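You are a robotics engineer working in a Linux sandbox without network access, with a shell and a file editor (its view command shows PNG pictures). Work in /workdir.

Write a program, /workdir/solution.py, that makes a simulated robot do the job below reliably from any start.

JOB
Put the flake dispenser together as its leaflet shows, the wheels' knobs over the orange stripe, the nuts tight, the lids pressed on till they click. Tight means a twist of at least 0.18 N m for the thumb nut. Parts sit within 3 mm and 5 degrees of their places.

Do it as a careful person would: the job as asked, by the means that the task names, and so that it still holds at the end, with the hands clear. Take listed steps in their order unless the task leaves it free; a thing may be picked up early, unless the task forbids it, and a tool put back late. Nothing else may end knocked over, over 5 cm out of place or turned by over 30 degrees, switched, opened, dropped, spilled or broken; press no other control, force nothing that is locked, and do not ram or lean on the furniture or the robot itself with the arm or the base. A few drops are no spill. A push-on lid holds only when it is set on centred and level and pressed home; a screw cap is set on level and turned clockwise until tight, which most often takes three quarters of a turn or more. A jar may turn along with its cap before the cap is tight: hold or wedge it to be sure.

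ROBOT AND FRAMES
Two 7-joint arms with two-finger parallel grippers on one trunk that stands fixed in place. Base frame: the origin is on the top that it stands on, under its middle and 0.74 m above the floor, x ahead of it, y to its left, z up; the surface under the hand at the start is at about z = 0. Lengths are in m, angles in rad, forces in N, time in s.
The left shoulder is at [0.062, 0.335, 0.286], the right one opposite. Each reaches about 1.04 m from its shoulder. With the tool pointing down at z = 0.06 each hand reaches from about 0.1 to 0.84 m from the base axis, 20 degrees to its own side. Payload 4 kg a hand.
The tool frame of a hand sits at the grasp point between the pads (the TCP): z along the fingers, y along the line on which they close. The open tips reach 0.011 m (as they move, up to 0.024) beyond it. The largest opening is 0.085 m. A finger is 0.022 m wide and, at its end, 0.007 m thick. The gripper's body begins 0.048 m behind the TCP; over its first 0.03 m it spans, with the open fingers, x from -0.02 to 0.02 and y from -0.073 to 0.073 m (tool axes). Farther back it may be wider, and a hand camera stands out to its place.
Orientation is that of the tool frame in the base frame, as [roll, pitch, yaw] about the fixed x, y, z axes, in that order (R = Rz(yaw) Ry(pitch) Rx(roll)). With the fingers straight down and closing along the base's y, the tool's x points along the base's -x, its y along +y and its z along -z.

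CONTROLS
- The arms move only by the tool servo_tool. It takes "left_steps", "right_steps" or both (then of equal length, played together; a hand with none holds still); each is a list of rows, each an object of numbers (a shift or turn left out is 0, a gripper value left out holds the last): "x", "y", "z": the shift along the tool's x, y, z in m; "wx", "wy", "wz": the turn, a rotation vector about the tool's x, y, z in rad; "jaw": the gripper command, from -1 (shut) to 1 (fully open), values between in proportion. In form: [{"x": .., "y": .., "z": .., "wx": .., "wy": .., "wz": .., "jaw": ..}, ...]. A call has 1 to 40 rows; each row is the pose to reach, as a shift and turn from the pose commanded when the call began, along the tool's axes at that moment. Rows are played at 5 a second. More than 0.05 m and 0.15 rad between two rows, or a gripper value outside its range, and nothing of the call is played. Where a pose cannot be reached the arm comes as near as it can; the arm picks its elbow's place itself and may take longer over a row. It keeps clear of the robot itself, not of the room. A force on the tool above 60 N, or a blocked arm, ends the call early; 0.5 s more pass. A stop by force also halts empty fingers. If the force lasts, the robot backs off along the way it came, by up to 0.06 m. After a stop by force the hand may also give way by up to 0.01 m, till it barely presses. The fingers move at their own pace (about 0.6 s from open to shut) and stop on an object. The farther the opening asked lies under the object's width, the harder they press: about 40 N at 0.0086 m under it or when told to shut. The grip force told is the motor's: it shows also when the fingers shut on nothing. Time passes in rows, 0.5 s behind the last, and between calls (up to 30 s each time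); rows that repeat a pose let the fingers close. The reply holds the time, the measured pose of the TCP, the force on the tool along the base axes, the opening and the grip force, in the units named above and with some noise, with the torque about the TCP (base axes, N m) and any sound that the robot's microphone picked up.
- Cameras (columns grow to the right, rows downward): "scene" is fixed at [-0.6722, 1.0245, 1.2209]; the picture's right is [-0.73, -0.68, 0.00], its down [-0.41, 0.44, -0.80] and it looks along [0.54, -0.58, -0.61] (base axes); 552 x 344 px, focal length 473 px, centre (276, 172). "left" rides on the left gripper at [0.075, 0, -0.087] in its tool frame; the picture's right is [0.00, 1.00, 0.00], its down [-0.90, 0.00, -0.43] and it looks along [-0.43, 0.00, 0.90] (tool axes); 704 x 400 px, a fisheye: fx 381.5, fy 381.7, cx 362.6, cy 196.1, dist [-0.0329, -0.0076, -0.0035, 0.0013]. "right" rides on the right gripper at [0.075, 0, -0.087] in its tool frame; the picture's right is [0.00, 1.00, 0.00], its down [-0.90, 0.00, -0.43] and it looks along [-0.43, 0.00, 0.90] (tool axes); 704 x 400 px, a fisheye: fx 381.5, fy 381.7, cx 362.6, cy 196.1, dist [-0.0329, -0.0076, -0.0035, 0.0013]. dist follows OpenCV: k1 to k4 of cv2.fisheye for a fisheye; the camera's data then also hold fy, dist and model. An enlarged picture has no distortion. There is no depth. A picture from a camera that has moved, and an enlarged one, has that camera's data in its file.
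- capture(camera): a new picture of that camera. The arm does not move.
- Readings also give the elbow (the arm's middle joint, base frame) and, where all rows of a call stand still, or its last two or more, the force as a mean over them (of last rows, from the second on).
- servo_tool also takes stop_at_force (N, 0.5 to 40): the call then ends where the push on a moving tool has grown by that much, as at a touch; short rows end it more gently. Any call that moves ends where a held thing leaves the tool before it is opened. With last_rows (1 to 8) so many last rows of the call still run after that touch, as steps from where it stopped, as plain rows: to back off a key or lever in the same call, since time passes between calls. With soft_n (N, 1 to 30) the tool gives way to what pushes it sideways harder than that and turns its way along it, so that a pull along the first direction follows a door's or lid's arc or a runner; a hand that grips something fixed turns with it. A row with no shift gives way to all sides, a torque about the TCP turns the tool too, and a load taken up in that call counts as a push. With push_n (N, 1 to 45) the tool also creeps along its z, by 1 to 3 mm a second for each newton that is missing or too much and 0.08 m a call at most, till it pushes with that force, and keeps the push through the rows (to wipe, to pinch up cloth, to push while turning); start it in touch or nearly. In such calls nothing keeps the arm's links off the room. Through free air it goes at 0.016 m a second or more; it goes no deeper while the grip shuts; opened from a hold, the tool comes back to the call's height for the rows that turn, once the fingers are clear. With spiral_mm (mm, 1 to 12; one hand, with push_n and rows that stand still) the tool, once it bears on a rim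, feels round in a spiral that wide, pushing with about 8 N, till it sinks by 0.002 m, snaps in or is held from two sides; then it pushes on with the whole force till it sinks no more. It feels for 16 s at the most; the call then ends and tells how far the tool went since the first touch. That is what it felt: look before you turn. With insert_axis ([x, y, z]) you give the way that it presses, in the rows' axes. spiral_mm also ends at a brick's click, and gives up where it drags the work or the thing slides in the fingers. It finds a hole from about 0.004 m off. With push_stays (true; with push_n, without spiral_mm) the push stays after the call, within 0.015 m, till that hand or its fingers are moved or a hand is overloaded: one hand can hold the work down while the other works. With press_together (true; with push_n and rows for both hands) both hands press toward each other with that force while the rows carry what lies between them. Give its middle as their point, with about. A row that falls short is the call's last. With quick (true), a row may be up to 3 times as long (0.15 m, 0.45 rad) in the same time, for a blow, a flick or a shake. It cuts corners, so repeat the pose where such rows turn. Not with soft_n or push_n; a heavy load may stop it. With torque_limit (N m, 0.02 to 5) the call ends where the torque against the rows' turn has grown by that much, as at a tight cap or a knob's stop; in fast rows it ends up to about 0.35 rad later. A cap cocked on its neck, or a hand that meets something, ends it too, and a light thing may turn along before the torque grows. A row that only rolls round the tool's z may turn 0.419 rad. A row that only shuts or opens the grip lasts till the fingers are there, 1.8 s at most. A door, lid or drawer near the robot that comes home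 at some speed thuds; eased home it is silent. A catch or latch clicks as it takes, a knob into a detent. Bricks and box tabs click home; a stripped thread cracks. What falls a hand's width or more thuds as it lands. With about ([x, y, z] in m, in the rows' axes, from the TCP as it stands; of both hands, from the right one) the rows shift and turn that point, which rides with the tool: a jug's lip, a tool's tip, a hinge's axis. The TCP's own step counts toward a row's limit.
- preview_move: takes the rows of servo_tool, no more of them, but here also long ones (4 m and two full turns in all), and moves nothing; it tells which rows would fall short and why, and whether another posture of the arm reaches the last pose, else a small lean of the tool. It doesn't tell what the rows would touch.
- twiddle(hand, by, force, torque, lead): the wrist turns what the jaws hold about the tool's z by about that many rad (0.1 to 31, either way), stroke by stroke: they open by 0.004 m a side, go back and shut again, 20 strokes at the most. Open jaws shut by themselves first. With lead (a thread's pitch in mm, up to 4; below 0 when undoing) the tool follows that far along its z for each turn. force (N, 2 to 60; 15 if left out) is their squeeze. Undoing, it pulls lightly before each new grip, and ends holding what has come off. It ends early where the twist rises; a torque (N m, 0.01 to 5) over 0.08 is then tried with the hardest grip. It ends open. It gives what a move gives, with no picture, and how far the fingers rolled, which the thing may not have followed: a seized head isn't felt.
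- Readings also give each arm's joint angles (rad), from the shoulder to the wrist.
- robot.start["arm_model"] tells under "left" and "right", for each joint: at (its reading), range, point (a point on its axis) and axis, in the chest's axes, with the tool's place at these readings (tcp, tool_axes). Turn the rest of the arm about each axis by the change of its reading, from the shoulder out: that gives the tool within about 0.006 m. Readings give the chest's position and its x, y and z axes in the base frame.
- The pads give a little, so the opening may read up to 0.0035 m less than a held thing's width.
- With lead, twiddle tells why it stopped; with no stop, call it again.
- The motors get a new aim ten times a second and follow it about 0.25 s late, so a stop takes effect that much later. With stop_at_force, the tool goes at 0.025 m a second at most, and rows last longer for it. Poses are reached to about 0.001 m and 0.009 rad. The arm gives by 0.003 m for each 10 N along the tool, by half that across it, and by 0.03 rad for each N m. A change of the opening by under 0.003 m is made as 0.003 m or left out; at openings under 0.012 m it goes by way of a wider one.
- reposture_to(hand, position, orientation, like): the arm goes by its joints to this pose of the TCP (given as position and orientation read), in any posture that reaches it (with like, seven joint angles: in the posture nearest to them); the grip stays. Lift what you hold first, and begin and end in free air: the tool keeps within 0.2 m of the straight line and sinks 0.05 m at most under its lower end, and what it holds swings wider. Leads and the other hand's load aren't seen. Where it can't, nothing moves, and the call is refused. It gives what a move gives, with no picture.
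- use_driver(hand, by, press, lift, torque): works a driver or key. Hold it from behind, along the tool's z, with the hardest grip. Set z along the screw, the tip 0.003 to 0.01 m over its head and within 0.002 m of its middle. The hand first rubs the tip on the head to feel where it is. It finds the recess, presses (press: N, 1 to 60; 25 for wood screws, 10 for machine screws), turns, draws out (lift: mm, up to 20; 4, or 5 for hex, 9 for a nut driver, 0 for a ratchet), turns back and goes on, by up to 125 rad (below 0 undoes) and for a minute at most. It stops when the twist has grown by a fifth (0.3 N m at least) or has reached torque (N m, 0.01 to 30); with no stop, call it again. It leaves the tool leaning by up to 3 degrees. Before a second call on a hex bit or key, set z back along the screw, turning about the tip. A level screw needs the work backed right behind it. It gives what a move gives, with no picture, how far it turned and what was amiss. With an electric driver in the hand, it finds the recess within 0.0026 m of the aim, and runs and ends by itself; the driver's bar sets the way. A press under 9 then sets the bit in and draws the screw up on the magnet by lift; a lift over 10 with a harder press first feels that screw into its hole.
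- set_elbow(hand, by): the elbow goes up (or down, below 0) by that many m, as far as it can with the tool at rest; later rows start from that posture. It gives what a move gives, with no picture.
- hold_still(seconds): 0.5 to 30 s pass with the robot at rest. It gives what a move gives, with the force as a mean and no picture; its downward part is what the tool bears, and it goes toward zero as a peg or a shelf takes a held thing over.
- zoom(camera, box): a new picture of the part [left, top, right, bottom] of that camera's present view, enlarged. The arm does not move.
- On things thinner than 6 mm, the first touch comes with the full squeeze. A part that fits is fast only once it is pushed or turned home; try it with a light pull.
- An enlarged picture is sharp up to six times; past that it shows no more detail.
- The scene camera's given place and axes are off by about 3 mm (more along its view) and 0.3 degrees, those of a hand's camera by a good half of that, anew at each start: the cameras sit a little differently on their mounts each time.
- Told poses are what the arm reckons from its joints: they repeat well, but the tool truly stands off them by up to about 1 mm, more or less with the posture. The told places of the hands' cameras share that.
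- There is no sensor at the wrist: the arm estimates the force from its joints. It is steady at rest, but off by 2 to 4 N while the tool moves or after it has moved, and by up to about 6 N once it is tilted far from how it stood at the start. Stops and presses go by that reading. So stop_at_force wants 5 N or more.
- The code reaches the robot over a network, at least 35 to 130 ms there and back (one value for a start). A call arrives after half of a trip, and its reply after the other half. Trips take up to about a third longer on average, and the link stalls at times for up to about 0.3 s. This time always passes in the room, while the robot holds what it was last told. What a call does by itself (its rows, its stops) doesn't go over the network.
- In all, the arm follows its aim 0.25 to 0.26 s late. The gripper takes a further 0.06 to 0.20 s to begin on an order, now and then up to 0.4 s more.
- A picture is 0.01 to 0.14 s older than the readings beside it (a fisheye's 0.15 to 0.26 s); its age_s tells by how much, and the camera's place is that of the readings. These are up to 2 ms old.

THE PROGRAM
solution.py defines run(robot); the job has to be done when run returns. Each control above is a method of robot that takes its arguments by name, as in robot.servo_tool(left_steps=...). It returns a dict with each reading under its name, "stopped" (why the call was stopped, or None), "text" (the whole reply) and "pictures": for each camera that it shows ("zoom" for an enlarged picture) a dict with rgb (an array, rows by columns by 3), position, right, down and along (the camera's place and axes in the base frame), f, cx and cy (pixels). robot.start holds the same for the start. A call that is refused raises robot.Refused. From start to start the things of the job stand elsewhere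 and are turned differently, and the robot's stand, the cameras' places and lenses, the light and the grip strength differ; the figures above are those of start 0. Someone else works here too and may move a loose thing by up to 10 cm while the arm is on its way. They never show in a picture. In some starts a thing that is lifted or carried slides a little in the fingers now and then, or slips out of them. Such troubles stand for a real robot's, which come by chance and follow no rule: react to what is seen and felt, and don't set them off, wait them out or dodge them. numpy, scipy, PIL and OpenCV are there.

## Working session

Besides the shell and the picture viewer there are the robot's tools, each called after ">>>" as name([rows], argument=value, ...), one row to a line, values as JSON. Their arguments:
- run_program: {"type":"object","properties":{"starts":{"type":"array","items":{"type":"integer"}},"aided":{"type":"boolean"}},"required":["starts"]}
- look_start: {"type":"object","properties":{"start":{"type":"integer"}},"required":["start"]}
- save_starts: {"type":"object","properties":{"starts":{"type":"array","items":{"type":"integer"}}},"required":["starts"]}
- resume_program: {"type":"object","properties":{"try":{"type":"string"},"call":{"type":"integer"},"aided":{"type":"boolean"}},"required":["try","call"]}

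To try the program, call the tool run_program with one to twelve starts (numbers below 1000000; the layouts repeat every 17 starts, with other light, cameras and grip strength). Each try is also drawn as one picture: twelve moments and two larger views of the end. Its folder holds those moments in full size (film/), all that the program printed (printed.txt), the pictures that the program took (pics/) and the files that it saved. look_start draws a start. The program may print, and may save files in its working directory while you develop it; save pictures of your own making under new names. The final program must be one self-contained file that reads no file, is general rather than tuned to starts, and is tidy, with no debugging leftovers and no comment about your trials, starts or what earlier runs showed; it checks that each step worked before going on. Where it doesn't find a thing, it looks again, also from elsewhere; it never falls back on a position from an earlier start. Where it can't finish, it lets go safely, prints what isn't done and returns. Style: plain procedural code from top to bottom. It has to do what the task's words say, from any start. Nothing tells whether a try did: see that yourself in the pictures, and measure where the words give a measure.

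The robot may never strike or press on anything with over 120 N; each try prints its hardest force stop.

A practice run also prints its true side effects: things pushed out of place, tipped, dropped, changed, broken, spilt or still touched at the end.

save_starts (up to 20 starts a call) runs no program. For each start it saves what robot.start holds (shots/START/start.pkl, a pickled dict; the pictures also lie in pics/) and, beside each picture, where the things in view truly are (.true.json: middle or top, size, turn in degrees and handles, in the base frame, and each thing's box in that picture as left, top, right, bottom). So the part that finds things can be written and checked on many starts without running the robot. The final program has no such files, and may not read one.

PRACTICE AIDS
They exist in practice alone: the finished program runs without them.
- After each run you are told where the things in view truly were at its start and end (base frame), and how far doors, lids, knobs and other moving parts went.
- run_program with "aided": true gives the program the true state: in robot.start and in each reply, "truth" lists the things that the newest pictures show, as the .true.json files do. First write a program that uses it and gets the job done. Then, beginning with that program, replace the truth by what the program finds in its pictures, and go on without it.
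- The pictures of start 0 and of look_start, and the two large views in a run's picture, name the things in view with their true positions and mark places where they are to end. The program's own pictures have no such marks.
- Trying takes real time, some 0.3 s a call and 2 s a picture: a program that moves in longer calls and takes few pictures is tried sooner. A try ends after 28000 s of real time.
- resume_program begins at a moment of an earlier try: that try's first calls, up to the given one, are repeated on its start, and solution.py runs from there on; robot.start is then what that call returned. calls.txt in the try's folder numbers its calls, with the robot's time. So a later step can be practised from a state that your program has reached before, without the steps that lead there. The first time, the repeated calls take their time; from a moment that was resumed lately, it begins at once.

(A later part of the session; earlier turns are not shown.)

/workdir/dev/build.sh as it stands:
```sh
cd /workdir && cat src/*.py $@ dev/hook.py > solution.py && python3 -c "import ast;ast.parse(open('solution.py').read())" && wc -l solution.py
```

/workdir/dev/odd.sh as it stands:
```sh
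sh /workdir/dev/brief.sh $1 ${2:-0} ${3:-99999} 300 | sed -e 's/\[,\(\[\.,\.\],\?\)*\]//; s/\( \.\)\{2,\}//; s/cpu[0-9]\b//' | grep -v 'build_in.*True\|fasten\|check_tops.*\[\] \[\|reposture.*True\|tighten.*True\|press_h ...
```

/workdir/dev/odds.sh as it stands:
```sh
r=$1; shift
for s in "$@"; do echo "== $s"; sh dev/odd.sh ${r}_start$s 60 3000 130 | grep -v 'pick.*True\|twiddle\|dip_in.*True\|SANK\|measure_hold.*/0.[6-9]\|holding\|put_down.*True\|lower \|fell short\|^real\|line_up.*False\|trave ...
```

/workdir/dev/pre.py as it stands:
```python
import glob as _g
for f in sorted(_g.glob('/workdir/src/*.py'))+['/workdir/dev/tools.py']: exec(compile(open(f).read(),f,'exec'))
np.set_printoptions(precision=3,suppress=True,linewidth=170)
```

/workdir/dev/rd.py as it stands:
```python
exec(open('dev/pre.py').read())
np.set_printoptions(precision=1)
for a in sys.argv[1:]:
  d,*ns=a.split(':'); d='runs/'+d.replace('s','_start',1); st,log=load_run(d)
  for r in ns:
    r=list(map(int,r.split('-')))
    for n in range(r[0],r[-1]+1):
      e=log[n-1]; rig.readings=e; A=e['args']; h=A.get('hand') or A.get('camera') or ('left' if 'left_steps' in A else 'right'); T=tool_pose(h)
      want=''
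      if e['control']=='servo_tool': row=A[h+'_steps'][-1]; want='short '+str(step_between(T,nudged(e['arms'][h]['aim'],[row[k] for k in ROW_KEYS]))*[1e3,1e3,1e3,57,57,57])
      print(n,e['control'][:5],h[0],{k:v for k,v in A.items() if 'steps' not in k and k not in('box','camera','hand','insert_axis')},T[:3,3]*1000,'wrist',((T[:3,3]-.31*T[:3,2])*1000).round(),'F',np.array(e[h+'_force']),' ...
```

```bash
cd /workdir && cat src/60_looking.py
```

```text
# ---------------------------------------------------------------- knowing where the things are

# From where the left camera surveys the table: x, y, z, and the hand's yaw and lean in degrees.
SURVEY = [(0.27, 0.52, 0.41, 90, 20), (0.27, 0.32, 0.41, 90, 20), (0.27, 0.12, 0.41, 90, 20),
          (0.20, 0.02, 0.39, 30, 5), (0.33, 0.12, 0.36, 100, 5), (0.45, -0.02, 0.38, 185, 5),
          (0.45, 0.12, 0.41, 90, 20), (0.45, 0.32, 0.41, 90, 20), (0.45, 0.52, 0.41, 90, 20)]
TABLE_CORNERS = (-0.07, -0.72), (0.74, 0.72)
# Places on the left, and likewise on the right, of which the survey shows little.
NOOKS = [(0.04, 0.16), (0.08, 0.55), (0.6, 0.55), (0.6, 0.25)]
# The scores from which a fit counts as a sighting, as a likely one and as a sure one.
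SEEN, LIKELY, SURE = 0.3, 0.39, 0.45


def assembly():
    """The base and the parts that are built in."""
    return things_of("base") + [thing for thing in world.things if thing.seat is not None]


def loose_parts(*kinds):
    return [thing for thing in world.things
            if thing.seat is None and thing.kind in (kinds or KINDS) and thing.kind not in FURNISHINGS]


def forget(*things):
    world.things = [thing for thing in world.things if thing not in things]


def give_up(thing):
    """Forgets a thing that is not where it was thought to be."""
    world.empty_spots.append((thing.kind, thing.pose))
    forget(thing)


def missing(kind):
    return KINDS[kind].count - len(things_of(kind)) - sum(arm.held == kind for arm in rig.arms.values())


def screens_near(point, *spared):
    """The things that may hide something at this point from a camera above."""
    return [(SHAPES[thing.kind], thing.pose) for thing in world.things
            if thing not in spared and np.linalg.norm(thing.pose[:2, 3] - point[:2]) < SHAPES[thing.kind].radius + 0.1]


def camera_slopes(view):
    """How a view's camera shifts and turns with its correction and with the zeros of the first six joints."""
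    back = inverse(forward(view.hand, view.angles)) @ view.told
    moved = [forward(view.hand, view.angles + 0.001 * joint) @ back for joint in np.eye(7)[:6]]
    return np.column_stack([np.eye(6), *[step_between(view.told, camera) / 0.001 for camera in moved]])


def calibrate(views):
    """Corrects the cameras' mounts and the joints' zeros by the fingers, the base and the boards in the views."""
    marks = [thing for thing in world.things if thing.kind in ("base", "hopper board", "pillar board")]
    guesses, pads = [thing.pose for thing in marks], open_pads()
    loose = np.r_[np.tile(np.r_[freedom(3, 0.2), [0.0005] * 6], 2), np.tile(freedom(20, [0.05, 0.05, 5]), len(marks))]
    drift = np.zeros((4 + len(marks), 6))
    for reach in np.array([10, 7, 5, 3.5, 2.5, 1.5, 1]) * MM:
        finds, slopes = [], []
        for view in views:
            arm, own, by_camera = rig.arms[view.hand], 2 * HANDS.index(view.hand), camera_slopes(view)
            fingers = (pads, view.camera @ inverse(arm.mount @ arm.correction), unscreened(view))
            for index, sight in enumerate([fingers, *[(SHAPES[thing.kind], thing.pose, view) for thing in marks]]):
                find = find_edges(*sight, reach)
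                if find:
                    slope = np.zeros((len(find.points), *drift.shape))
                    by_arm = -edge_slopes(find, inverse(view.camera) @ sight[1]) @ by_camera
                    slope[:, own] = by_arm[:, :6]
                    if sight is not fingers:
                        slope[:, own + 1], slope[:, 3 + index] = by_arm[:, 6:], edge_slopes(find, np.eye(4))
                    finds.append(find)
                    slopes.append(slope.reshape(len(slope), -1))
        drift += solve_edges(finds, slopes, reach * np.geomspace(0.5, 0.2, 8), drift.ravel(), loose).reshape(-1, 6)
        for hand, step, zeros in zip(HANDS, drift[::2], drift[1::2]):
            rig.arms[hand].correction, rig.arms[hand].zeros = nudged(np.eye(4), step), np.r_[zeros, 0]
            rig.arms[hand].aim = tool_pose(hand)
        for thing, guess, step in zip(marks, guesses, drift[4:]):
            thing.pose = nudged(guess, step)
        for view in views:
            place_camera(view)
    world.table = np.median([thing.pose[2, 3] for thing in marks] or [0])


def can_rest(kind, pose):
    """Whether a thing at this pose would lie on something, and not inside anything."""
    skin, cores = carry(pose, SHAPES[kind].skin), carry(pose, SHAPES[kind].solids[:, :3])
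    spaces = [skin[:, 2].min() - world.table]
    if distances(robot_stand().solids, cores * [1, 1, 0]).min() < 5 * MM:
        return False
    for thing in world.things:
        solids, back = SHAPES[thing.kind].solids, inverse(thing.pose)
        holder = (thing.kind in (*FURNISHINGS, "catcher") or thing.seat is not None) \
            and kind not in (*FURNISHINGS, thing.kind)
        if not holder and distances(solids, carry(back, cores)).min() < 0:
            return False
        spaces.append(clearance(solids, carry(back, skin)).min())
    return abs(min(spaces)) < (6.5 if kind not in FURNISHINGS else 25) * MM


def explain(volume, thing):
    """Wipes the clues that a known thing accounts for, unless other things may lie on it."""
    if thing.kind not in ("base", "hopper board", "pillar board") and thing.seat is None:
        cells = np.round((skin_of(thing) - volume.low) / VOXEL).astype(np.int32)
        ground = np.zeros(volume.clues.shape[2:], np.uint8)
        cv2.fillConvexPoly(ground, cv2.convexHull(cells[:, 1::-1]), 1)
        volume.clues[:, :, ground > 0] = 0


def credit(kind, pose, score, views):
    """A fit's likelihood, less where no two views show much of the thing or it has been sought in vain."""
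    screens = screens_near(pose[:3, 3])
    shares = [0] + [share_in_sight(kind, pose, view, screens) for view in best_views(kind, pose, views)]
    hidden = 0 if kind == "leaflet" else np.interp(min(sorted(shares)[-2:]), (0, 0.1, 0.45), (1, 0.4, 0))
    in_vain = sum(kind == sought and gap(pose, spot)[0] < 0.04 for sought, spot in world.empty_spots)
    return likelihood(kind, pose, score, screens) - hidden - 0.08 * in_vain


def search(views, corners, kinds, heights, thorough=False, least=SEEN):
    """Adds the missing things of these kinds that the views show between two corners of the table.

    heights bounds how far above the table they may rest, and least is the credit that they need.
    A thorough search tries more places, and poses in which a part leans on something.
    """
    if not views or not any(map(missing, kinds)):
        return
    heights = world.table + np.array(heights)
    volume = clue_volume(views, [*corners[0], heights[0] - VOXEL], [*corners[1], heights[1] + 0.13])
    for thing in world.things:
        explain(volume, thing)
    for kind in filter(missing, kinds):
        most = 2 if kind in FURNISHINGS else missing(kind) + 3
        guesses = [guess for up in KINDS[kind].ups
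                   for _, guess in propose(volume, kind, up, heights, most * (4 if thorough else 1))]
        if "board" in kind:
            guesses = [guess @ turn(Z * quarter * 90 * DEG) for guess in guesses for quarter in range(4)]
        elif thorough and kind not in FURNISHINGS:
            others = [found for up in leaning_ups(kind) for found in propose(volume, kind, up, heights, most)]
            guesses += [guess for _, guess in sorted(others, key=lambda found: -found[0])[:15]]
        fits = [settle(kind, guess, views, screens=screens_near(guess[:3, 3])) for guess in guesses]
        fits.sort(key=lambda found: -found[1])
        if kind in ("nut", "hopper") or thorough and kind not in FURNISHINGS:
            fits[:most] = [settle_closely(kind, pose, views, screens_near(pose[:3, 3])) for pose, _ in fits[:most]]
        fits = [(pose, credit(kind, pose, score, views)) for pose, score in fits]
        for pose, worth in sorted(fits, key=lambda found: -found[1]):
            if missing(kind) and worth > least and can_rest(kind, pose):
                world.things.append(Thing(kind, pose))
                explain(volume, world.things[-1])


def survey():
    """Views of the whole table."""
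    views = []
    for hand, (x, y, z, yaw, lean) in product(HANDS, SURVEY):
        side = rig.arms[hand].side
        if travel(hand, viewpoint(hand, (x, side * y, z), side * yaw * DEG, lean * DEG)):
            views.append(photograph(hand))
    return views


def take_stock(views):
    """Finds the furnishings, calibrates the cameras by them, and finds the parts."""
    search(views, TABLE_CORNERS, FURNISHINGS, (-0.02, 0.01))
    calibrate(views)
    search(views, TABLE_CORNERS, KINDS, (-MM, 24 * MM), least=SURE)
    search(views, TABLE_CORNERS, KINDS, (-MM, 24 * MM), thorough=True)


def look_round(point, radius, height, hand=None):
    """Views from three sides, or else two, of what lies round a point; if possible with this hand's camera."""
    tours, scenes = [], {each: obstacles(each) for each in HANDS}
    for each, yaw, rise in product(HANDS, np.arange(12) * 30 * DEG, np.arange(height, 0.49 - point[2], 0.04)):
        facing = shift(*point) @ turn(Z * yaw)
        poses = np.array([viewpoint(each, carry(facing, rise * np.array(eye)), yaw, lean * DEG)
                          for *eye, lean in ((0.05, 0.33, 1, 18), (-0.42, 0, 0.95, 0), (0.05, -0.33, 1, 18))])
        angles = posture(each, poses)
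        effort = np.linalg.norm(angles[1] - posture(each, rig.arms[each].aim)) + abs(angles[1, 6])
        effort += 150 * rise + 5 * (each != hand) + 4 * np.sum(bad_luck(each, poses))
        tours.append((effort, each, poses[slack(each, angles) > 1]))
    for least, (_, each, poses) in product((3, 2), sorted(tours, key=lambda tour: tour[0])):
        poses = [pose for pose in poses if len(poses) >= least and space_for(each, pose, scenes[each]) > 12 * MM
                 and space_round(gripper(OPEN), pose, scenes[each]) > 12 * MM]
        if len(poses) >= least:
            around = point + radius * np.array([X, Y, -X, -Y])
            return [photograph(each, around) for pose in poses if travel(each, pose)]
    return []


def views_showing(thing, views):
    """The views in which most of a thing should be seen, and the things that may hide the rest."""
    screens = screens_near(thing.pose[:3, 3], thing)
    return [view for view in views if share_in_sight(thing.kind, thing.pose, view, screens) > 0.5], screens


def review(views, *spared):
    """Updates the loose parts and boards that the views show. Gives the parts that are gone, now forgotten."""
    gone = []
    for thing in things_of("hopper board") + things_of("pillar board") + loose_parts():
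        showing, screens = views_showing(thing, views)
        if len(showing) > 1 and thing not in spared:
            pose, score = settle(thing.kind, thing.pose, showing, 5 * MM, screens)
            if likelihood(thing.kind, pose, score, screens) > SURE:
                thing.pose = pose
            elif thing.kind not in FURNISHINGS:
                gone.append(thing)
    forget(*gone)
    return gone


def find_near(point):
    """Looks for the missing things round a point of the table."""
    views = look_round(np.r_[point[:2], world.table], 0.2, 0.38)
    review(views)
    near = [skin_of(thing)[:, 2].max() for thing in world.things
            if thing.kind != "leaflet" and np.linalg.norm(thing.pose[:2, 3] - point[:2]) < 0.15]
    heights = -MM, max(near + [0.02]) - world.table
    search(views, (point[:2] - 0.18, point[:2] + 0.18), KINDS, heights, thorough=True, least=SURE)


def find_anywhere(kind):
    """Looks over the whole table again, and then into its nooks, till a loose part of this kind is found."""
    views = survey()
    review(views)
    search(views, TABLE_CORNERS, KINDS, (-MM, 24 * MM), thorough=True, least=SURE)
    for side, (x, y) in product(SIDES, NOOKS):
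        if not loose_parts(kind):
            find_near(np.array([x, side * y]))
    if not loose_parts(kind):
        find_near(assembly()[0].pose[:3, 3])
        search(views, TABLE_CORNERS, [kind], (-MM, 24 * MM), thorough=True)


def shift_assembly(parts, change):
    for part in parts:
        part.pose = change @ part.pose


def track_assembly(views):
    """Refines where the dispenser stands. Tells whether the views show it about where it was."""
    parts = assembly()
    before = parts[0].pose
    pieces = [(SHAPES[part.kind], inverse(before) @ part.pose) for part in parts]
    guess = raised(levelled("base", before), world.table - before[2, 3])
    pose, score = max((fit(pieces, guess, views, freedom([reach, reach, 1.5], [0.15, 0.15, 3]), reach * MM)
                       for reach in (5, 14)), key=lambda found: found[1])
    if score > LIKELY:
        shift_assembly(parts, pose @ inverse(before))
    return score > LIKELY


def find_assembly():
    """Finds the dispenser after it has been moved. Tells whether it did."""
    base, *parts = assembly()
    views = look_round(base.pose[:3, 3], 0.2, 0.4)
    forget(base, *parts)
    search(views, (base.pose[:2, 3] - 0.28, base.pose[:2, 3] + 0.28), ["base"], (-MM, MM))
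    found = things_of("base")
    forget(*found)
    world.things += [base, *parts]
    if found:
        shift_assembly([base, *parts], found[0].pose @ inverse(base.pose))
    return track_assembly(views)


def check_tops(views):
    """Forgets the hoppers and lids that these views should show uppermost on the dispenser, but do not."""
    for part in assembly()[::-1]:
        covered = any(gap(raised(part.pose, 0.06), lid.pose)[0] < 0.04 for lid in things_of("lid"))
        if part.kind in ("hopper", "lid") and not covered:
            showing, screens = views_showing(part, views)
            if len(showing) > 1 and match(part.kind, part.pose, showing, freedom(3, 2), 5 * MM, screens)[1] < SURE:
                forget(part)


def look_at_assembly(hand, point):
    """Looks round a point of the dispenser to learn how that stands now. Gives the views, or none if it is lost."""
    views = look_round(point, 0.15, min(0.22, world.table + 0.42 - point[2]), hand)
    return views if track_assembly(views) or find_assembly() else []
```

```bash
cd /workdir && python3 dev/rd.py 026s270:484-490 | cut -c1-220; python3 dev/resume.py 026_start270 489; tail -5 solution.py
```

```text
484 zoom l {} [324.  -32.  225.4] wrist [240.  17. 520.] F [ 2.  -1.  -1.6] w40.5  [ 1.   0.2 -0.1  1.9  0.3  0.7 -0.7]
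485 servo l {} [423.6  -6.2 233.4] wrist [423.  -6. 543.] F [ 2.4 -1.6 -1.4] w40.5 short [ 0.4 -0.3  0.   0.  -0.1 -0. ] [ 0.7  0.5 -0.1  1.4  0.1  1.2 -0.3]
486 zoom l {} [423.6  -6.2 233.4] wrist [423.  -6. 543.] F [ 2.4 -1.6 -1.4] w40.5  [ 0.7  0.5 -0.1  1.4  0.1  1.2 -0.3]
487 servo l {} [397.1  92.3 225. ] wrist [313. 141. 519.] F [ 1.  -1.3  0.8] w40.5 short [ 0.1 -0.8 -0.4  0.  -0.3 -0. ] [ 0.5  0.1 -0.1  2.   0.1  0.6 -0.2]
488 zoom l {} [397.1  92.3 225. ] wrist [313. 141. 519.] F [ 1.  -1.3  0.8] w40.5  [ 0.5  0.1 -0.1  2.   0.1  0.6 -0.2]
489 servo l {} [434.8 317.1 254.5] wrist [409. 325. 563.] F [ 2.2 -1.6 -0.8] w40.5 short [ 0.2  0.2  0.2 -0.2 -0.   0.3] [ 0.   0.2  0.   1.9 -0.   1.   0.9]
490 servo l {} [353.8 491.9 283.5] wrist [370. 548. 588.] F [ 2.  -0.7 -0.1] w40.5 short [ 0.2 -0.5  0.2  0.   0.1 -0.3] [-0.5  0.2  0.2  1.7 -0.2  1.4  2. ]
2315 solution.py
    except Exception: _tb.print_exc(file=__import__('sys').stdout); print('CRASH')
    st={k:v for k,v in robot.start.items()}
    _pk.dump((st,_log),open('log.pkl','wb'))
    print('real %.0f s, in calls %.0f s, cpu %.0f, sim %s'%(_tm.time()-t,_T['call'],_tm.process_time(),rig.readings['t']))
    print('\n'*3000)
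```

>>> resume_program(try="026_start270", call=489)

```text
start 270: the program ran to its end; ended at 2294 s after 286 calls; force stops 0; side effects: none; picture: runs/027_start270/film.png
truly, at the start (base frame, m): dispenser base middle [0.362, 0.001, 0.052], turned 6.0 degrees; crumb catcher middle [0.38, 0.292, 0.013], turned -92.0 degrees; bridge plate middle [0.47, 0.289, 0.021], turned -92.0 degrees; pillar middle [0.256, 0.468, 0.005], turned -171.0 degrees; chute middle [0.302, -0.212, 0.038], turned 89.0 degrees; paddle wheel middle [0.28, -0.267, 0.02], turned -92.0 degrees; hopper middle [0.457, -0.253, 0.053], turned -92.0 degrees; pillar middle [0.306, 0.151, 0.03], turned 126.0 degrees; chute middle [0.361, -0.43, 0.04], turned -92.0 degrees; paddle wheel middle [0.275, -0.407, 0.02], turned -92.0 degrees; hopper middle [0.544, -0.521, 0.024], turned -134.0 degrees; thumb nut middle [0.302, 0.347, 0.011], turned -161.0 degrees; hopper lid middle [0.295, -0.334, 0.017], turned -93.0 degrees; thumb nut middle [0.318, 0.215, 0.011], turned 156.0 degrees; hopper lid middle [0.454, -0.343, 0.02], turned -92.0 degrees; dispenser leaflet middle [0.647, -0.028, 0.127], turned -93.0 degrees
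truly, at the end (base frame, m): dispenser base middle [0.362, 0.002, 0.052], turned 6.0 degrees; crumb catcher middle [0.363, 0.002, 0.017], turned 6.0 degrees; bridge plate middle [0.363, 0.002, 0.087], turned 6.0 degrees; pillar middle [0.255, -0.008, 0.048], turned 132.0 degrees; chute middle [0.318, -0.003, 0.108], turned 7.0 degrees; paddle wheel middle [0.319, -0.008, 0.112], turned -174.0 degrees; hopper middle [0.457, -0.253, 0.053], turned -92.0 degrees; pillar middle [0.47, 0.013, 0.048], turned 135.0 degrees; chute middle [0.408, 0.007, 0.108], turned 6.0 degrees; paddle wheel middle [0.409, 0.001, 0.112], turned 6.0 degrees; hopper middle [0.544, -0.521, 0.024], turned -134.0 degrees; thumb nut middle [0.255, -0.009, 0.099], turned -175.0 degrees; hopper lid middle [0.295, -0.334, 0.017], turned -93.0 degrees; thumb nut middle [0.47, 0.013, 0.099], turned 116.0 degrees; hopper lid middle [0.454, -0.343, 0.02], turned -92.0 degrees; pillar board middle [0.385, 0.291, 0.006], turned -92.0 degrees
```

```bash
cd /workdir && grep -v '^$' runs/027_start270/printed.txt | cut -c1-170 | grep -v 'travel\|route\|look_round' | head -70; cp -r src src_027
```

```text
STEP wheel ['wheel', 'hopper', 'hopper', 'lid', 'lid']
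  10 1540     # set_elbow left hand out of reach, approached as far as the arm can: row 1
  21 1568     # set_elbow left hand out of reach, approached as far as the arm can: row 1
  37 1598     # set_elbow right hand out of reach, approached as far as the arm can: row 1
  48 1626     # set_elbow right hand out of reach, approached as far as the arm can: row 1
  52 1630  search  -> None [wheel@[ 38 -55  12]] cpu22
  52 1630 find_anywhere wheel -> None  cpu25
  58 1677     # set_elbow left hand out of reach, approached as far as the arm can: row 1
  61 1694   reposture left . -> True  
  65 1702     # set_elbow left hand out of reach, approached as far as the arm can: row 1
  67 1705  give_up wheel@[ 38 -55  12] -> None  
  68 1707      # set_elbow left hand out of reach, approached as far as the arm can: row 1
  69 1710       # servo_tool left hand out of reach, approached as far as the arm can: row 11 (row 11: the arm would meet the robot's body; short by 0.025 m and 0.0 rad)
  69 1710    move left . . . . . . . . . . . . . . . . . -> fell short  
  70 1711      # set_elbow left hand out of reach, approached as far as the arm can: row 1
  71 1712       # servo_tool left hand out of reach, approached as far as the arm can: row 1 (row 1: the arm would meet the robot's body; short by 0.021 m and 0.0 rad)
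  71 1712    move left . . . . . . . . . . . . . . . -> fell short  
  72 1713      # set_elbow left hand out of reach, approached as far as the arm can: row 1
  75 1718      # set_elbow left hand out of reach, approached as far as the arm can: row 1
  77 1722   search  -> None [] cpu6
  77 1722  find_near [ 38 -55  12] -> None  cpu7
  77 1722 inspect wheel@[ 38 -55  12] left -> False [0. 0. 0. 0. 0. 0.] tilt 90 cpu9
  78 1729     # set_elbow left hand out of reach, approached as far as the arm can: row 1
 114 1813     # set_elbow right hand out of reach, approached as far as the arm can: row 1
 117 1818     # set_elbow right hand out of reach, approached as far as the arm can: row 1
 128 1847     # set_elbow right hand out of reach, approached as far as the arm can: row 1
 132 1851  search  -> None [] cpu24
 139 1898      # set_elbow left hand out of reach, approached as far as the arm can: row 1
 141 1903   search  -> None [wheel@[ 25 -60  13]] cpu7
 141 1903  find_near [  40 -160] -> None  cpu7
 141 1903 find_anywhere wheel -> None  cpu34
 142 1913     # set_elbow left hand out of reach, approached as far as the arm can: row 1
 146 1927   reposture left . -> True  
 151 1941     # set_elbow left hand out of reach, approached as far as the arm can: row 1
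 155 1958   reposture left . -> True  
 159 1966     # set_elbow left hand out of reach, approached as far as the arm can: row 1
 161 1970 inspect wheel@[ 25 -60  13] None -> True [ 0.1  0.1  0.9  0.  -0.1  0.1] tilt 90 
 161 1970 make_room wheel@[ 25 -59  14] wheel-45 -> False  cpu9
 163 1987      # set_elbow left hand out of reach, approached as far as the arm can: row 1
 168 2006       # set_elbow left hand out of reach, approached as far as the arm can: row 1
 175 2023    search  -> None [] cpu6
 175 2023   find_near [ 45 -74  27] -> None  cpu6
 175 2023  shove wheel@[ 25 -59  14] . -> None  cpu7
 175 2023 dislodge wheel@[ 25 -59  14] wheel-45 -> None  cpu8
 176 2031     # set_elbow left hand out of reach, approached as far as the arm can: row 1
 210 2106     # set_elbow right hand out of reach, approached as far as the arm can: row 1
 213 2112     # set_elbow right hand out of reach, approached as far as the arm can: row 1
 224 2140     # set_elbow right hand out of reach, approached as far as the arm can: row 1
 228 2144  search  -> None [wheel@[ 77 -25  13]] cpu22
 228 2144 find_anywhere wheel -> None  cpu25
 234 2187     # set_elbow left hand out of reach, approached as far as the arm can: row 1
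 238 2195     # set_elbow left hand out of reach, approached as far as the arm can: row 1
 241 2201 inspect wheel@[ 77 -25  13] left -> True [-0.3 -1.2  1.3 -0.   0.  -0.3] tilt 90 
 244 2210  still_there wheel@[ 76 -26  14] left -> True [ 0.7 -1.2  0.1] sc 0.59/0.59 
 248 2218 pick wheel@[ 76 -26  14] plan(left c19 t45/0 w8/16) -> True w 7.6 
 251 2224  measure_hold left . -> None [-0.4 -0.4  0.   0.1  0.   0.1] sc 0.73/0.74 
 253 2228      # servo_tool stopped in row 1 (left hand): TOUCH
 253 2228  lower left . -> None [ 0.6 -0.7  2.7 -0.1 -0.  -0.1] 
 255 2231  holding left -> False  
 255 2231 put_down left . . -> True  
 261 2244 inspect wheel@[ 301 -141   15] left -> True [ -0.6   0.8  -1.5 -89.7 156.   -0.1] tilt 90 
 265 2255  still_there wheel@[ 300 -140   13] left -> True [ 0.4 -0.8  0.4] sc 0.69/0.69 
 269 2263 pick wheel@[ 300 -140   13] plan(left c7 t0/0 w31/51) -> True w 31.2 
 273 2268  measure_hold left . -> None [-0.7 -0.2  0.   0.   0.7 -0.1] sc 0.80/0.82 
 273 2268  track_assembly [.,.] -> True [ 0.1 -0.3  0.8 -0.3  0.1  0.1] sc 0.71/0.71 
 275 2271  track_assembly [.,.,.] -> True [-0.1 -0.1  0.1 -0.1  0.1 -0. ] sc 0.71/0.71 
 275 2271  measure_hold left . -> None [ 0.  -0.1 -0.1  0.   0.4  0. ] sc 0.79/0.80 
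 276 2274 line_up left wheel-45 . -> True [ 0.5  0.4  1.  -0.3  0.2  0.4] cpu3
 277 2277      # servo_tool stopped in row 2 (left hand): TOUCH
 277 2277  lower left . -> None [0.4 0.1 0.6 0.1 0.1 0.1] 
```

```bash
cd /workdir && sh dev/build.sh
```

```text
2198 solution.py
```

>>> run_program(starts=[265,266,267,268,269,271,272,273])

```text
start 265: the program ran to its end; ended at 1957 s after 690 calls; force stops 0; side effects: none; picture: runs/028_start265/film.png
truly, at the start (base frame, m): dispenser base middle [0.332, -0.028, 0.055], turned -20.0 degrees; crumb catcher middle [0.328, 0.28, 0.016], turned -84.0 degrees; bridge plate middle [0.417, 0.289, 0.024], turned -84.0 degrees; pillar middle [0.307, 0.386, 0.041], turned -17.0 degrees; chute middle [0.307, -0.298, 0.043], turned -94.0 degrees; paddle wheel middle [0.219, -0.311, 0.023], turned -94.0 degrees; hopper middle [0.397, -0.304, 0.056], turned -94.0 degrees; pillar middle [0.499, 0.157, 0.033], turned -87.0 degrees; chute middle [0.294, -0.477, 0.043], turned -94.0 degrees; paddle wheel middle [0.216, -0.394, 0.023], turned 41.0 degrees; hopper middle [0.383, -0.484, 0.056], turned -94.0 degrees; thumb nut middle [0.375, 0.159, 0.014], turned 94.0 degrees; hopper lid middle [0.3, -0.388, 0.023], turned -94.0 degrees; thumb nut middle [0.322, 0.143, 0.011], turned -141.0 degrees; hopper lid middle [0.39, -0.394, 0.023], turned -94.0 degrees; dispenser leaflet middle [0.589, -0.144, 0.13], turned -100.0 degrees
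truly, at the end (base frame, m): dispenser base middle [0.332, -0.028, 0.055], turned -21.0 degrees; crumb catcher middle [0.333, -0.027, 0.02], turned 159.0 degrees; bridge plate middle [0.333, -0.028, 0.09], turned -21.0 degrees; pillar middle [0.433, -0.066, 0.051], turned -74.0 degrees; chute middle [0.375, -0.044, 0.111], turned -20.0 degrees; paddle wheel middle [0.373, -0.051, 0.116], turned -20.0 degrees; hopper middle [0.291, -0.012, 0.184], turned -20.0 degrees; pillar middle [0.232, 0.011, 0.051], turned -119.0 degrees; chute middle [0.291, -0.012, 0.111], turned -20.0 degrees; paddle wheel middle [0.288, -0.017, 0.116], turned -20.0 degrees; hopper middle [0.375, -0.045, 0.184], turned -20.0 degrees; thumb nut middle [0.433, -0.066, 0.102], turned -26.0 degrees; hopper lid middle [0.375, -0.044, 0.239], turned -20.0 degrees; thumb nut middle [0.231, 0.011, 0.102], turned 107.0 degrees; hopper lid middle [0.291, -0.012, 0.238], turned -20.0 degrees; hopper board middle [0.3, -0.388, 0.012], turned -94.0 degrees

start 266: the program ran to its end; ended at 1995 s after 693 calls; force stops 0; side effects: none; picture: runs/028_start266/film.png
truly, at the start (base frame, m): dispenser base middle [0.236, 0.13, 0.053], turned -2.0 degrees; crumb catcher middle [0.289, 0.379, 0.014], turned -87.0 degrees; bridge plate middle [0.379, 0.384, 0.022], turned -87.0 degrees; pillar middle [0.204, 0.516, 0.031], turned -123.0 degrees; chute middle [0.323, -0.162, 0.041], turned -87.0 degrees; paddle wheel middle [0.237, -0.187, 0.021], turned -87.0 degrees; hopper middle [0.413, -0.157, 0.054], turned -87.0 degrees; pillar middle [0.266, 0.259, 0.039], turned 154.0 degrees; chute middle [0.333, -0.342, 0.041], turned -87.0 degrees; paddle wheel middle [0.261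, -0.397, 0.019], turned -11.0 degrees; hopper middle [0.427, -0.46, 0.025], turned 94.0 degrees; thumb nut middle [0.276, 0.492, 0.012], turned 123.0 degrees; hopper lid middle [0.328, -0.252, 0.021], turned -87.0 degrees; thumb nut middle [0.324, 0.24, 0.005], turned -72.0 degrees; hopper lid middle [0.418, -0.247, 0.021], turned -87.0 degrees; dispenser leaflet middle [0.564, 0.164, 0.128], turned -86.0 degrees
truly, at the end (base frame, m): dispenser base middle [0.235, 0.134, 0.053], turned -3.0 degrees; crumb catcher middle [0.236, 0.134, 0.018], turned 177.0 degrees; bridge plate middle [0.235, 0.133, 0.088], turned 177.0 degrees; pillar middle [0.343, 0.128, 0.049], turned -57.0 degrees; chute middle [0.28, 0.131, 0.109], turned -3.0 degrees; paddle wheel middle [0.189, 0.129, 0.114], turned -3.0 degrees; hopper middle [0.189, 0.135, 0.182], turned -3.0 degrees; pillar middle [0.128, 0.138, 0.049], turned 141.0 degrees; chute middle [0.19, 0.135, 0.109], turned -3.0 degrees; paddle wheel middle [0.279, 0.124, 0.114], turned -3.0 degrees; hopper middle [0.28, 0.131, 0.182], turned 177.0 degrees; thumb nut middle [0.127, 0.139, 0.1], turned 117.0 degrees; hopper lid middle [0.28, 0.131, 0.236], turned -3.0 degrees; thumb nut middle [0.343, 0.128, 0.1], turned 175.0 degrees; hopper lid middle [0.189, 0.135, 0.236], turned -2.0 degrees; pillar board middle [0.294, 0.379, 0.007], turned -87.0 degrees

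start 267: the program ran to its end; ended at 2017 s after 708 calls; force stops 0; side effects: none; picture: runs/028_start267/film.png
truly, at the start (base frame, m): dispenser base middle [0.213, 0.049, 0.047], turned -6.0 degrees; crumb catcher middle [0.288, 0.381, 0.008], turned -88.0 degrees; bridge plate middle [0.378, 0.384, 0.016], turned -88.0 degrees; pillar middle [0.187, 0.231, 0.025], turned 3.0 degrees; chute middle [0.187, -0.082, 0.016], turned -163.0 degrees; paddle wheel middle [0.199, -0.213, 0.016], turned -83.0 degrees; hopper middle [0.372, -0.171, 0.048], turned -83.0 degrees; pillar middle [0.21, 0.386, 0.033], turned 172.0 degrees; chute middle [0.306, -0.361, 0.035], turned -83.0 degrees; paddle wheel middle [0.222, -0.401, 0.016], turned 100.0 degrees; hopper middle [0.395, -0.349, 0.048], turned -83.0 degrees; thumb nut middle [0.265, 0.505, 0.006], turned -107.0 degrees; hopper lid middle [0.295, -0.271, 0.015], turned -83.0 degrees; thumb nut middle [0.235, 0.322, 0.006], turned 7.0 degrees; hopper lid middle [0.384, -0.26, 0.015], turned -83.0 degrees; dispenser leaflet middle [0.548, 0.065, 0.123], turned -88.0 degrees
truly, at the end (base frame, m): dispenser base middle [0.213, 0.048, 0.047], turned -6.0 degrees; crumb catcher middle [0.214, 0.047, 0.012], turned 174.0 degrees; bridge plate middle [0.213, 0.047, 0.082], turned 174.0 degrees; pillar middle [0.105, 0.06, 0.043], turned 106.0 degrees; chute middle [0.258, 0.042, 0.103], turned -6.0 degrees; paddle wheel middle [0.258, 0.035, 0.108], turned -6.0 degrees; hopper middle [0.258, 0.042, 0.176], turned -6.0 degrees; pillar middle [0.32, 0.036, 0.043], turned -151.0 degrees; chute middle [0.169, 0.053, 0.103], turned -7.0 degrees; paddle wheel middle [0.168, 0.046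, 0.108], turned -7.0 degrees; hopper middle [0.169, 0.053, 0.176], turned -7.0 degrees; thumb nut middle [0.32, 0.036, 0.094], turned -65.0 degrees; hopper lid middle [0.258, 0.042, 0.23], turned -96.0 degrees; thumb nut middle [0.106, 0.06, 0.094], turned -37.0 degrees; hopper lid middle [0.169, 0.053, 0.23], turned -7.0 degrees; pillar board middle [0.293, 0.381, 0.001], turned -88.0 degrees

start 268: the program ran to its end; ended at 1764 s after 623 calls; force stops 0; side effects: none; picture: runs/028_start268/film.png
truly, at the start (base frame, m): dispenser base middle [0.38, -0.004, 0.052], turned -91.0 degrees; crumb catcher middle [0.302, 0.325, 0.013], turned -84.0 degrees; bridge plate middle [0.392, 0.335, 0.021], turned -84.0 degrees; pillar middle [0.207, 0.41, 0.038], turned -84.0 degrees; chute middle [0.251, -0.169, 0.021], turned 23.0 degrees; paddle wheel middle [0.284, -0.293, 0.021], turned -79.0 degrees; hopper middle [0.453, -0.238, 0.053], turned -79.0 degrees; pillar middle [0.251, 0.193, 0.038], turned -40.0 degrees; chute middle [0.4, -0.432, 0.04], turned -79.0 degrees; paddle wheel middle [0.324, -0.374, 0.021], turned -173.0 degrees; hopper middle [0.489, -0.415, 0.053], turned -79.0 degrees; thumb nut middle [0.31, 0.164, 0.003], turned -168.0 degrees; hopper lid middle [0.383, -0.344, 0.02], turned -79.0 degrees; thumb nut middle [0.245, 0.316, 0.011], turned -75.0 degrees; hopper lid middle [0.471, -0.327, 0.02], turned -79.0 degrees; dispenser leaflet middle [0.6, 0.018, 0.128], turned -85.0 degrees
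truly, at the end (base frame, m): dispenser base middle [0.381, -0.003, 0.052], turned -92.0 degrees; crumb catcher middle [0.382, -0.003, 0.017], turned -92.0 degrees; bridge plate middle [0.381, -0.003, 0.087], turned -91.0 degrees; pillar middle [0.378, -0.111, 0.048], turned -55.0 degrees; chute middle [0.38, -0.048, 0.108], turned 89.0 degrees; paddle wheel middle [0.375, 0.042, 0.113], turned -91.0 degrees; hopper middle [0.382, 0.042, 0.181], turned -2.0 degrees; pillar middle [0.384, 0.104, 0.048], turned -53.0 degrees; chute middle [0.382, 0.042, 0.108], turned -92.0 degrees; paddle wheel middle [0.372, -0.048, 0.113], turned -91.0 degrees; hopper middle [0.38, -0.048, 0.181], turned -91.0 degrees; thumb nut middle [0.378, -0.111, 0.099], turned 126.0 degrees; hopper lid middle [0.38, -0.048, 0.235], turned -91.0 degrees; thumb nut middle [0.384, 0.104, 0.099], turned -99.0 degrees; hopper lid middle [0.382, 0.042, 0.235], turned -1.0 degrees; pillar board middle [0.307, 0.325, 0.006], turned -84.0 degrees

start 269: the program ran to its end; ended at 1957 s after 685 calls; force stops 0; side effects: none; picture: runs/028_start269/film.png
truly, at the start (base frame, m): dispenser base middle [0.278, -0.034, 0.056], turned -119.0 degrees; crumb catcher middle [0.302, 0.298, 0.017], turned -83.0 degrees; bridge plate middle [0.392, 0.309, 0.025], turned -83.0 degrees; pillar middle [0.207, 0.382, 0.042], turned -83.0 degrees; chute middle [0.371, -0.24, 0.044], turned -83.0 degrees; paddle wheel middle [0.287, -0.27, 0.024], turned -83.0 degrees; hopper middle [0.46, -0.229, 0.057], turned -83.0 degrees; pillar middle [0.448, 0.305, 0.034], turned -132.0 degrees; chute middle [0.392, -0.418, 0.044], turned -83.0 degrees; paddle wheel middle [0.321,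 -0.345, 0.024], turned -172.0 degrees; hopper middle [0.485, -0.529, 0.028], turned 97.0 degrees; thumb nut middle [0.232, 0.431, 0.008], turned 172.0 degrees; hopper lid middle [0.381, -0.329, 0.024], turned -83.0 degrees; thumb nut middle [0.253, 0.187, 0.015], turned 16.0 degrees; hopper lid middle [0.471, -0.318, 0.024], turned -83.0 degrees; dispenser leaflet middle [0.608, 0.006, 0.131], turned -84.0 degrees
truly, at the end (base frame, m): dispenser base middle [0.278, -0.034, 0.056], turned -120.0 degrees; crumb catcher middle [0.278, -0.034, 0.021], turned -120.0 degrees; bridge plate middle [0.278, -0.034, 0.091], turned -120.0 degrees; pillar middle [0.225, -0.128, 0.052], turned -84.0 degrees; chute middle [0.256, -0.073, 0.112], turned -120.0 degrees; paddle wheel middle [0.294, 0.009, 0.116], turned -119.0 degrees; hopper middle [0.3, 0.005, 0.185], turned -29.0 degrees; pillar middle [0.332, 0.06, 0.052], turned -178.0 degrees; chute middle [0.301, 0.005, 0.112], turned 60.0 degrees; paddle wheel middle [0.249, -0.07, 0.116], turned -119.0 degrees; hopper middle [0.256, -0.073, 0.185], turned 150.0 degrees; thumb nut middle [0.224, -0.128, 0.103], turned -161.0 degrees; hopper lid middle [0.256, -0.073, 0.239], turned -30.0 degrees; thumb nut middle [0.331, 0.059, 0.103], turned 32.0 degrees; hopper lid middle [0.3, 0.005, 0.239], turned -29.0 degrees; pillar board middle [0.307, 0.299, 0.01], turned -83.0 degrees

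start 271: the program ran to its end; ended at 1834 s after 647 calls; force stops 0; side effects: none; picture: runs/028_start271/film.png
truly, at the start (base frame, m): dispenser base middle [0.338, 0.096, 0.054], turned 172.0 degrees; crumb catcher middle [0.397, 0.314, 0.015], turned -97.0 degrees; bridge plate middle [0.487, 0.303, 0.023], turned -97.0 degrees; pillar middle [0.306, 0.203, 0.04], turned 141.0 degrees; chute middle [0.357, -0.229, 0.042], turned -96.0 degrees; paddle wheel middle [0.269, -0.24, 0.023], turned -96.0 degrees; hopper middle [0.447, -0.238, 0.055], turned -96.0 degrees; pillar middle [0.302, 0.248, 0.04], turned 86.0 degrees; chute middle [0.309, -0.532, 0.023], turned -15.0 degrees; paddle wheel middle [0.254, -0.379, 0.023], turned -96.0 degrees; hopper middle [0.428, -0.417, 0.055], turned -96.0 degrees; thumb nut middle [0.33, 0.34, 0.013], turned -147.0 degrees; hopper lid middle [0.348, -0.319, 0.022], turned -96.0 degrees; thumb nut middle [0.402, 0.437, 0.013], turned -124.0 degrees; hopper lid middle [0.437, -0.328, 0.022], turned -96.0 degrees; dispenser leaflet middle [0.62, -0.074, 0.13], turned -94.0 degrees
truly, at the end (base frame, m): dispenser base middle [0.337, 0.107, 0.054], turned 171.0 degrees; crumb catcher middle [0.337, 0.107, 0.019], turned 171.0 degrees; bridge plate middle [0.337, 0.107, 0.089], turned 171.0 degrees; pillar middle [0.443, 0.091, 0.05], turned 120.0 degrees; chute middle [0.293, 0.114, 0.11], turned -9.0 degrees; paddle wheel middle [0.295, 0.121, 0.115], turned 171.0 degrees; hopper middle [0.382, 0.099, 0.183], turned -9.0 degrees; pillar middle [0.23, 0.124, 0.05], turned 72.0 degrees; chute middle [0.382, 0.1, 0.11], turned -9.0 degrees; paddle wheel middle [0.383, 0.107, 0.115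], turned 171.0 degrees; hopper middle [0.294, 0.114, 0.183], turned -9.0 degrees; thumb nut middle [0.443, 0.091, 0.101], turned -79.0 degrees; hopper lid middle [0.382, 0.099, 0.238], turned -9.0 degrees; thumb nut middle [0.23, 0.123, 0.101], turned 144.0 degrees; hopper lid middle [0.294, 0.114, 0.238], turned -9.0 degrees; hopper board middle [0.348, -0.319, 0.011], turned -96.0 degrees

start 272: the program ran to its end; ended at 1930 s after 670 calls; force stops 0; side effects: none; picture: runs/028_start272/film.png
truly, at the start (base frame, m): dispenser base middle [0.305, 0.023, 0.057], turned -4.0 degrees; crumb catcher middle [0.363, 0.303, 0.018], turned -93.0 degrees; bridge plate middle [0.453, 0.298, 0.026], turned -93.0 degrees; pillar middle [0.367, 0.476, 0.01], turned 6.0 degrees; chute middle [0.349, -0.25, 0.045], turned -89.0 degrees; paddle wheel middle [0.263, -0.271, 0.025], turned -89.0 degrees; hopper middle [0.439, -0.248, 0.058], turned -89.0 degrees; pillar middle [0.438, 0.127, 0.01], turned -177.0 degrees; chute middle [0.273, -0.468, 0.043], turned 180.0 degrees; paddle wheel middle [0.265, -0.411, 0.025], turned -89.0 degrees; hopper middle [0.443, -0.428, 0.058], turned -89.0 degrees; thumb nut middle [0.28, 0.34, 0.016], turned -93.0 degrees; hopper lid middle [0.351, -0.34, 0.025], turned -89.0 degrees; thumb nut middle [0.303, 0.286, 0.016], turned -98.0 degrees; hopper lid middle [0.441, -0.338, 0.025], turned -89.0 degrees; dispenser leaflet middle [0.603, 0.016, 0.132], turned -94.0 degrees
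truly, at the end (base frame, m): dispenser base middle [0.305, 0.023, 0.057], turned -4.0 degrees; crumb catcher middle [0.304, 0.022, 0.022], turned -4.0 degrees; bridge plate middle [0.306, 0.023, 0.092], turned -4.0 degrees; pillar middle [0.198, 0.031, 0.053], turned -57.0 degrees; chute middle [0.351, 0.02, 0.113], turned -4.0 degrees; paddle wheel middle [0.26, 0.018, 0.117], turned -4.0 degrees; hopper middle [0.261, 0.026, 0.186], turned -4.0 degrees; pillar middle [0.413, 0.015, 0.053], turned 55.0 degrees; chute middle [0.261, 0.026, 0.113], turned 176.0 degrees; paddle wheel middle [0.351, 0.012, 0.117], turned -4.0 degrees; hopper middle [0.351, 0.02, 0.186], turned -4.0 degrees; thumb nut middle [0.197, 0.03, 0.104], turned -118.0 degrees; hopper lid middle [0.351, 0.02, 0.24], turned -4.0 degrees; thumb nut middle [0.413, 0.016, 0.104], turned -149.0 degrees; hopper lid middle [0.261, 0.026, 0.24], turned -4.0 degrees; hopper board middle [0.351, -0.34, 0.014], turned -89.0 degrees

start 273: the program ran to its end; ended at 1917 s after 675 calls; force stops 0; side effects: none; picture: runs/028_start273/film.png
truly, at the start (base frame, m): dispenser base middle [0.299, -0.096, 0.051], turned 77.0 degrees; crumb catcher middle [0.365, 0.251, 0.012], turned -96.0 degrees; bridge plate middle [0.455, 0.241, 0.02], turned -96.0 degrees; pillar middle [0.312, 0.379, 0.037], turned -16.0 degrees; chute middle [0.331, -0.327, 0.039], turned -98.0 degrees; paddle wheel middle [0.242, -0.334, 0.02], turned -98.0 degrees; hopper middle [0.42, -0.34, 0.052], turned -98.0 degrees; pillar middle [0.275, 0.133, 0.037], turned -155.0 degrees; chute middle [0.305, -0.505, 0.039], turned -98.0 degrees; paddle wheel middle [0.222, -0.473, 0.02], turned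 -98.0 degrees; hopper middle [0.394, -0.518, 0.052], turned -98.0 degrees; thumb nut middle [0.393, 0.357, 0.01], turned 74.0 degrees; hopper lid middle [0.318, -0.416, 0.019], turned -98.0 degrees; thumb nut middle [0.297, 0.264, 0.01], turned -46.0 degrees; hopper lid middle [0.407, -0.429, 0.019], turned -98.0 degrees; dispenser leaflet middle [0.605, -0.055, 0.127], turned -92.0 degrees
truly, at the end (base frame, m): dispenser base middle [0.295, -0.094, 0.051], turned 75.0 degrees; crumb catcher middle [0.295, -0.094, 0.016], turned -105.0 degrees; bridge plate middle [0.295, -0.094, 0.086], turned -105.0 degrees; pillar middle [0.267, -0.199, 0.047], turned -99.0 degrees; chute middle [0.306, -0.05, 0.107], turned -105.0 degrees; paddle wheel middle [0.29, -0.14, 0.112], turned 76.0 degrees; hopper middle [0.306, -0.05, 0.18], turned -15.0 degrees; pillar middle [0.322, 0.01, 0.047], turned -156.0 degrees; chute middle [0.283, -0.138, 0.107], turned -104.0 degrees; paddle wheel middle [0.312, -0.051, 0.112], turned 75.0 degrees; hopper middle [0.284, -0.137, 0.18], turned -14.0 degrees; thumb nut middle [0.322, 0.01, 0.098], turned 0.0 degrees; hopper lid middle [0.284, -0.137, 0.234], turned -14.0 degrees; thumb nut middle [0.268, -0.199, 0.098], turned -94.0 degrees; hopper lid middle [0.306, -0.05, 0.234], turned -15.0 degrees; hopper board middle [0.318, -0.416, 0.008], turned -98.0 degrees
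```

```bash
cd /workdir; ls runs/028_start265; sh dev/odds.sh 028 265 266 267 268 269 271 272 273 | cut -c1-190 | head -120
```

```text
calls.txt
film
film.png
log.pkl
pics
printed.txt
solution.py
== 265
 74 207 # stopped in row 22 (right hand): the held thing left the tool
 81 220 review -> [nut@[375 158 13]] 
 81 220 search [catcher@[373 99 8],nut@[379 141 12]] cpu40
 81 220 find_near [366 111 152] cpu41
 88 264 look_at_seat right catcher+0 sc 0.34/0.37 
 143 388 # the held thing left the tool
 144 389 # the held thing left the tool
 151 400 search [pillar@[499 159 33]] cpu10
 151 400 find_near [500 158 130] cpu11
 151 400 pick pillar@[499 157 33] plan(left c4 t0/0 w22/42) -> False w 30.7 cpu11
 534 1624 look_at_seat right wheel+45 -> wheel@[373 -50 117] [0.5 -0.5 0.9 2.2 -0.8 0.3] sc 0.73/0.74 
== 266
 499 1549 look_at_seat right wheel+45 -> wheel@[280 125 116] [0.1 -0.1 1.5 2.4 -0.1 -0.2] sc 0.67/0.71 
== 267
 494 1535 look_at_seat right wheel-45 -> wheel@[169 47 109] [0.6 0.3 1. 2.4 -0.3 0.1] sc 0.76/0.76 
== 268
== 269
 581 1743 # the held thing left the tool
 589 1756 search [lid@[470 -318 24]] cpu15
 589 1756 find_near [470 -318 133] cpu16
 589 1756 pick lid@[470 -318 24] plan(right c5 t0/0 w22/42) -> False w 30.9 cpu16
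== 271
 282 825 # went: [-0.0004, 0.0101, -0.0015]
 283 825 sink left nut-108 -> True [-1.1 8.9 -0.8 -0.7 0.2 1. ] 
== 272
 133 335 sink right pillar-108 -> True [-2.9 1.7 -1.9 -0.9 -1.9 -0.8] 
== 273
```

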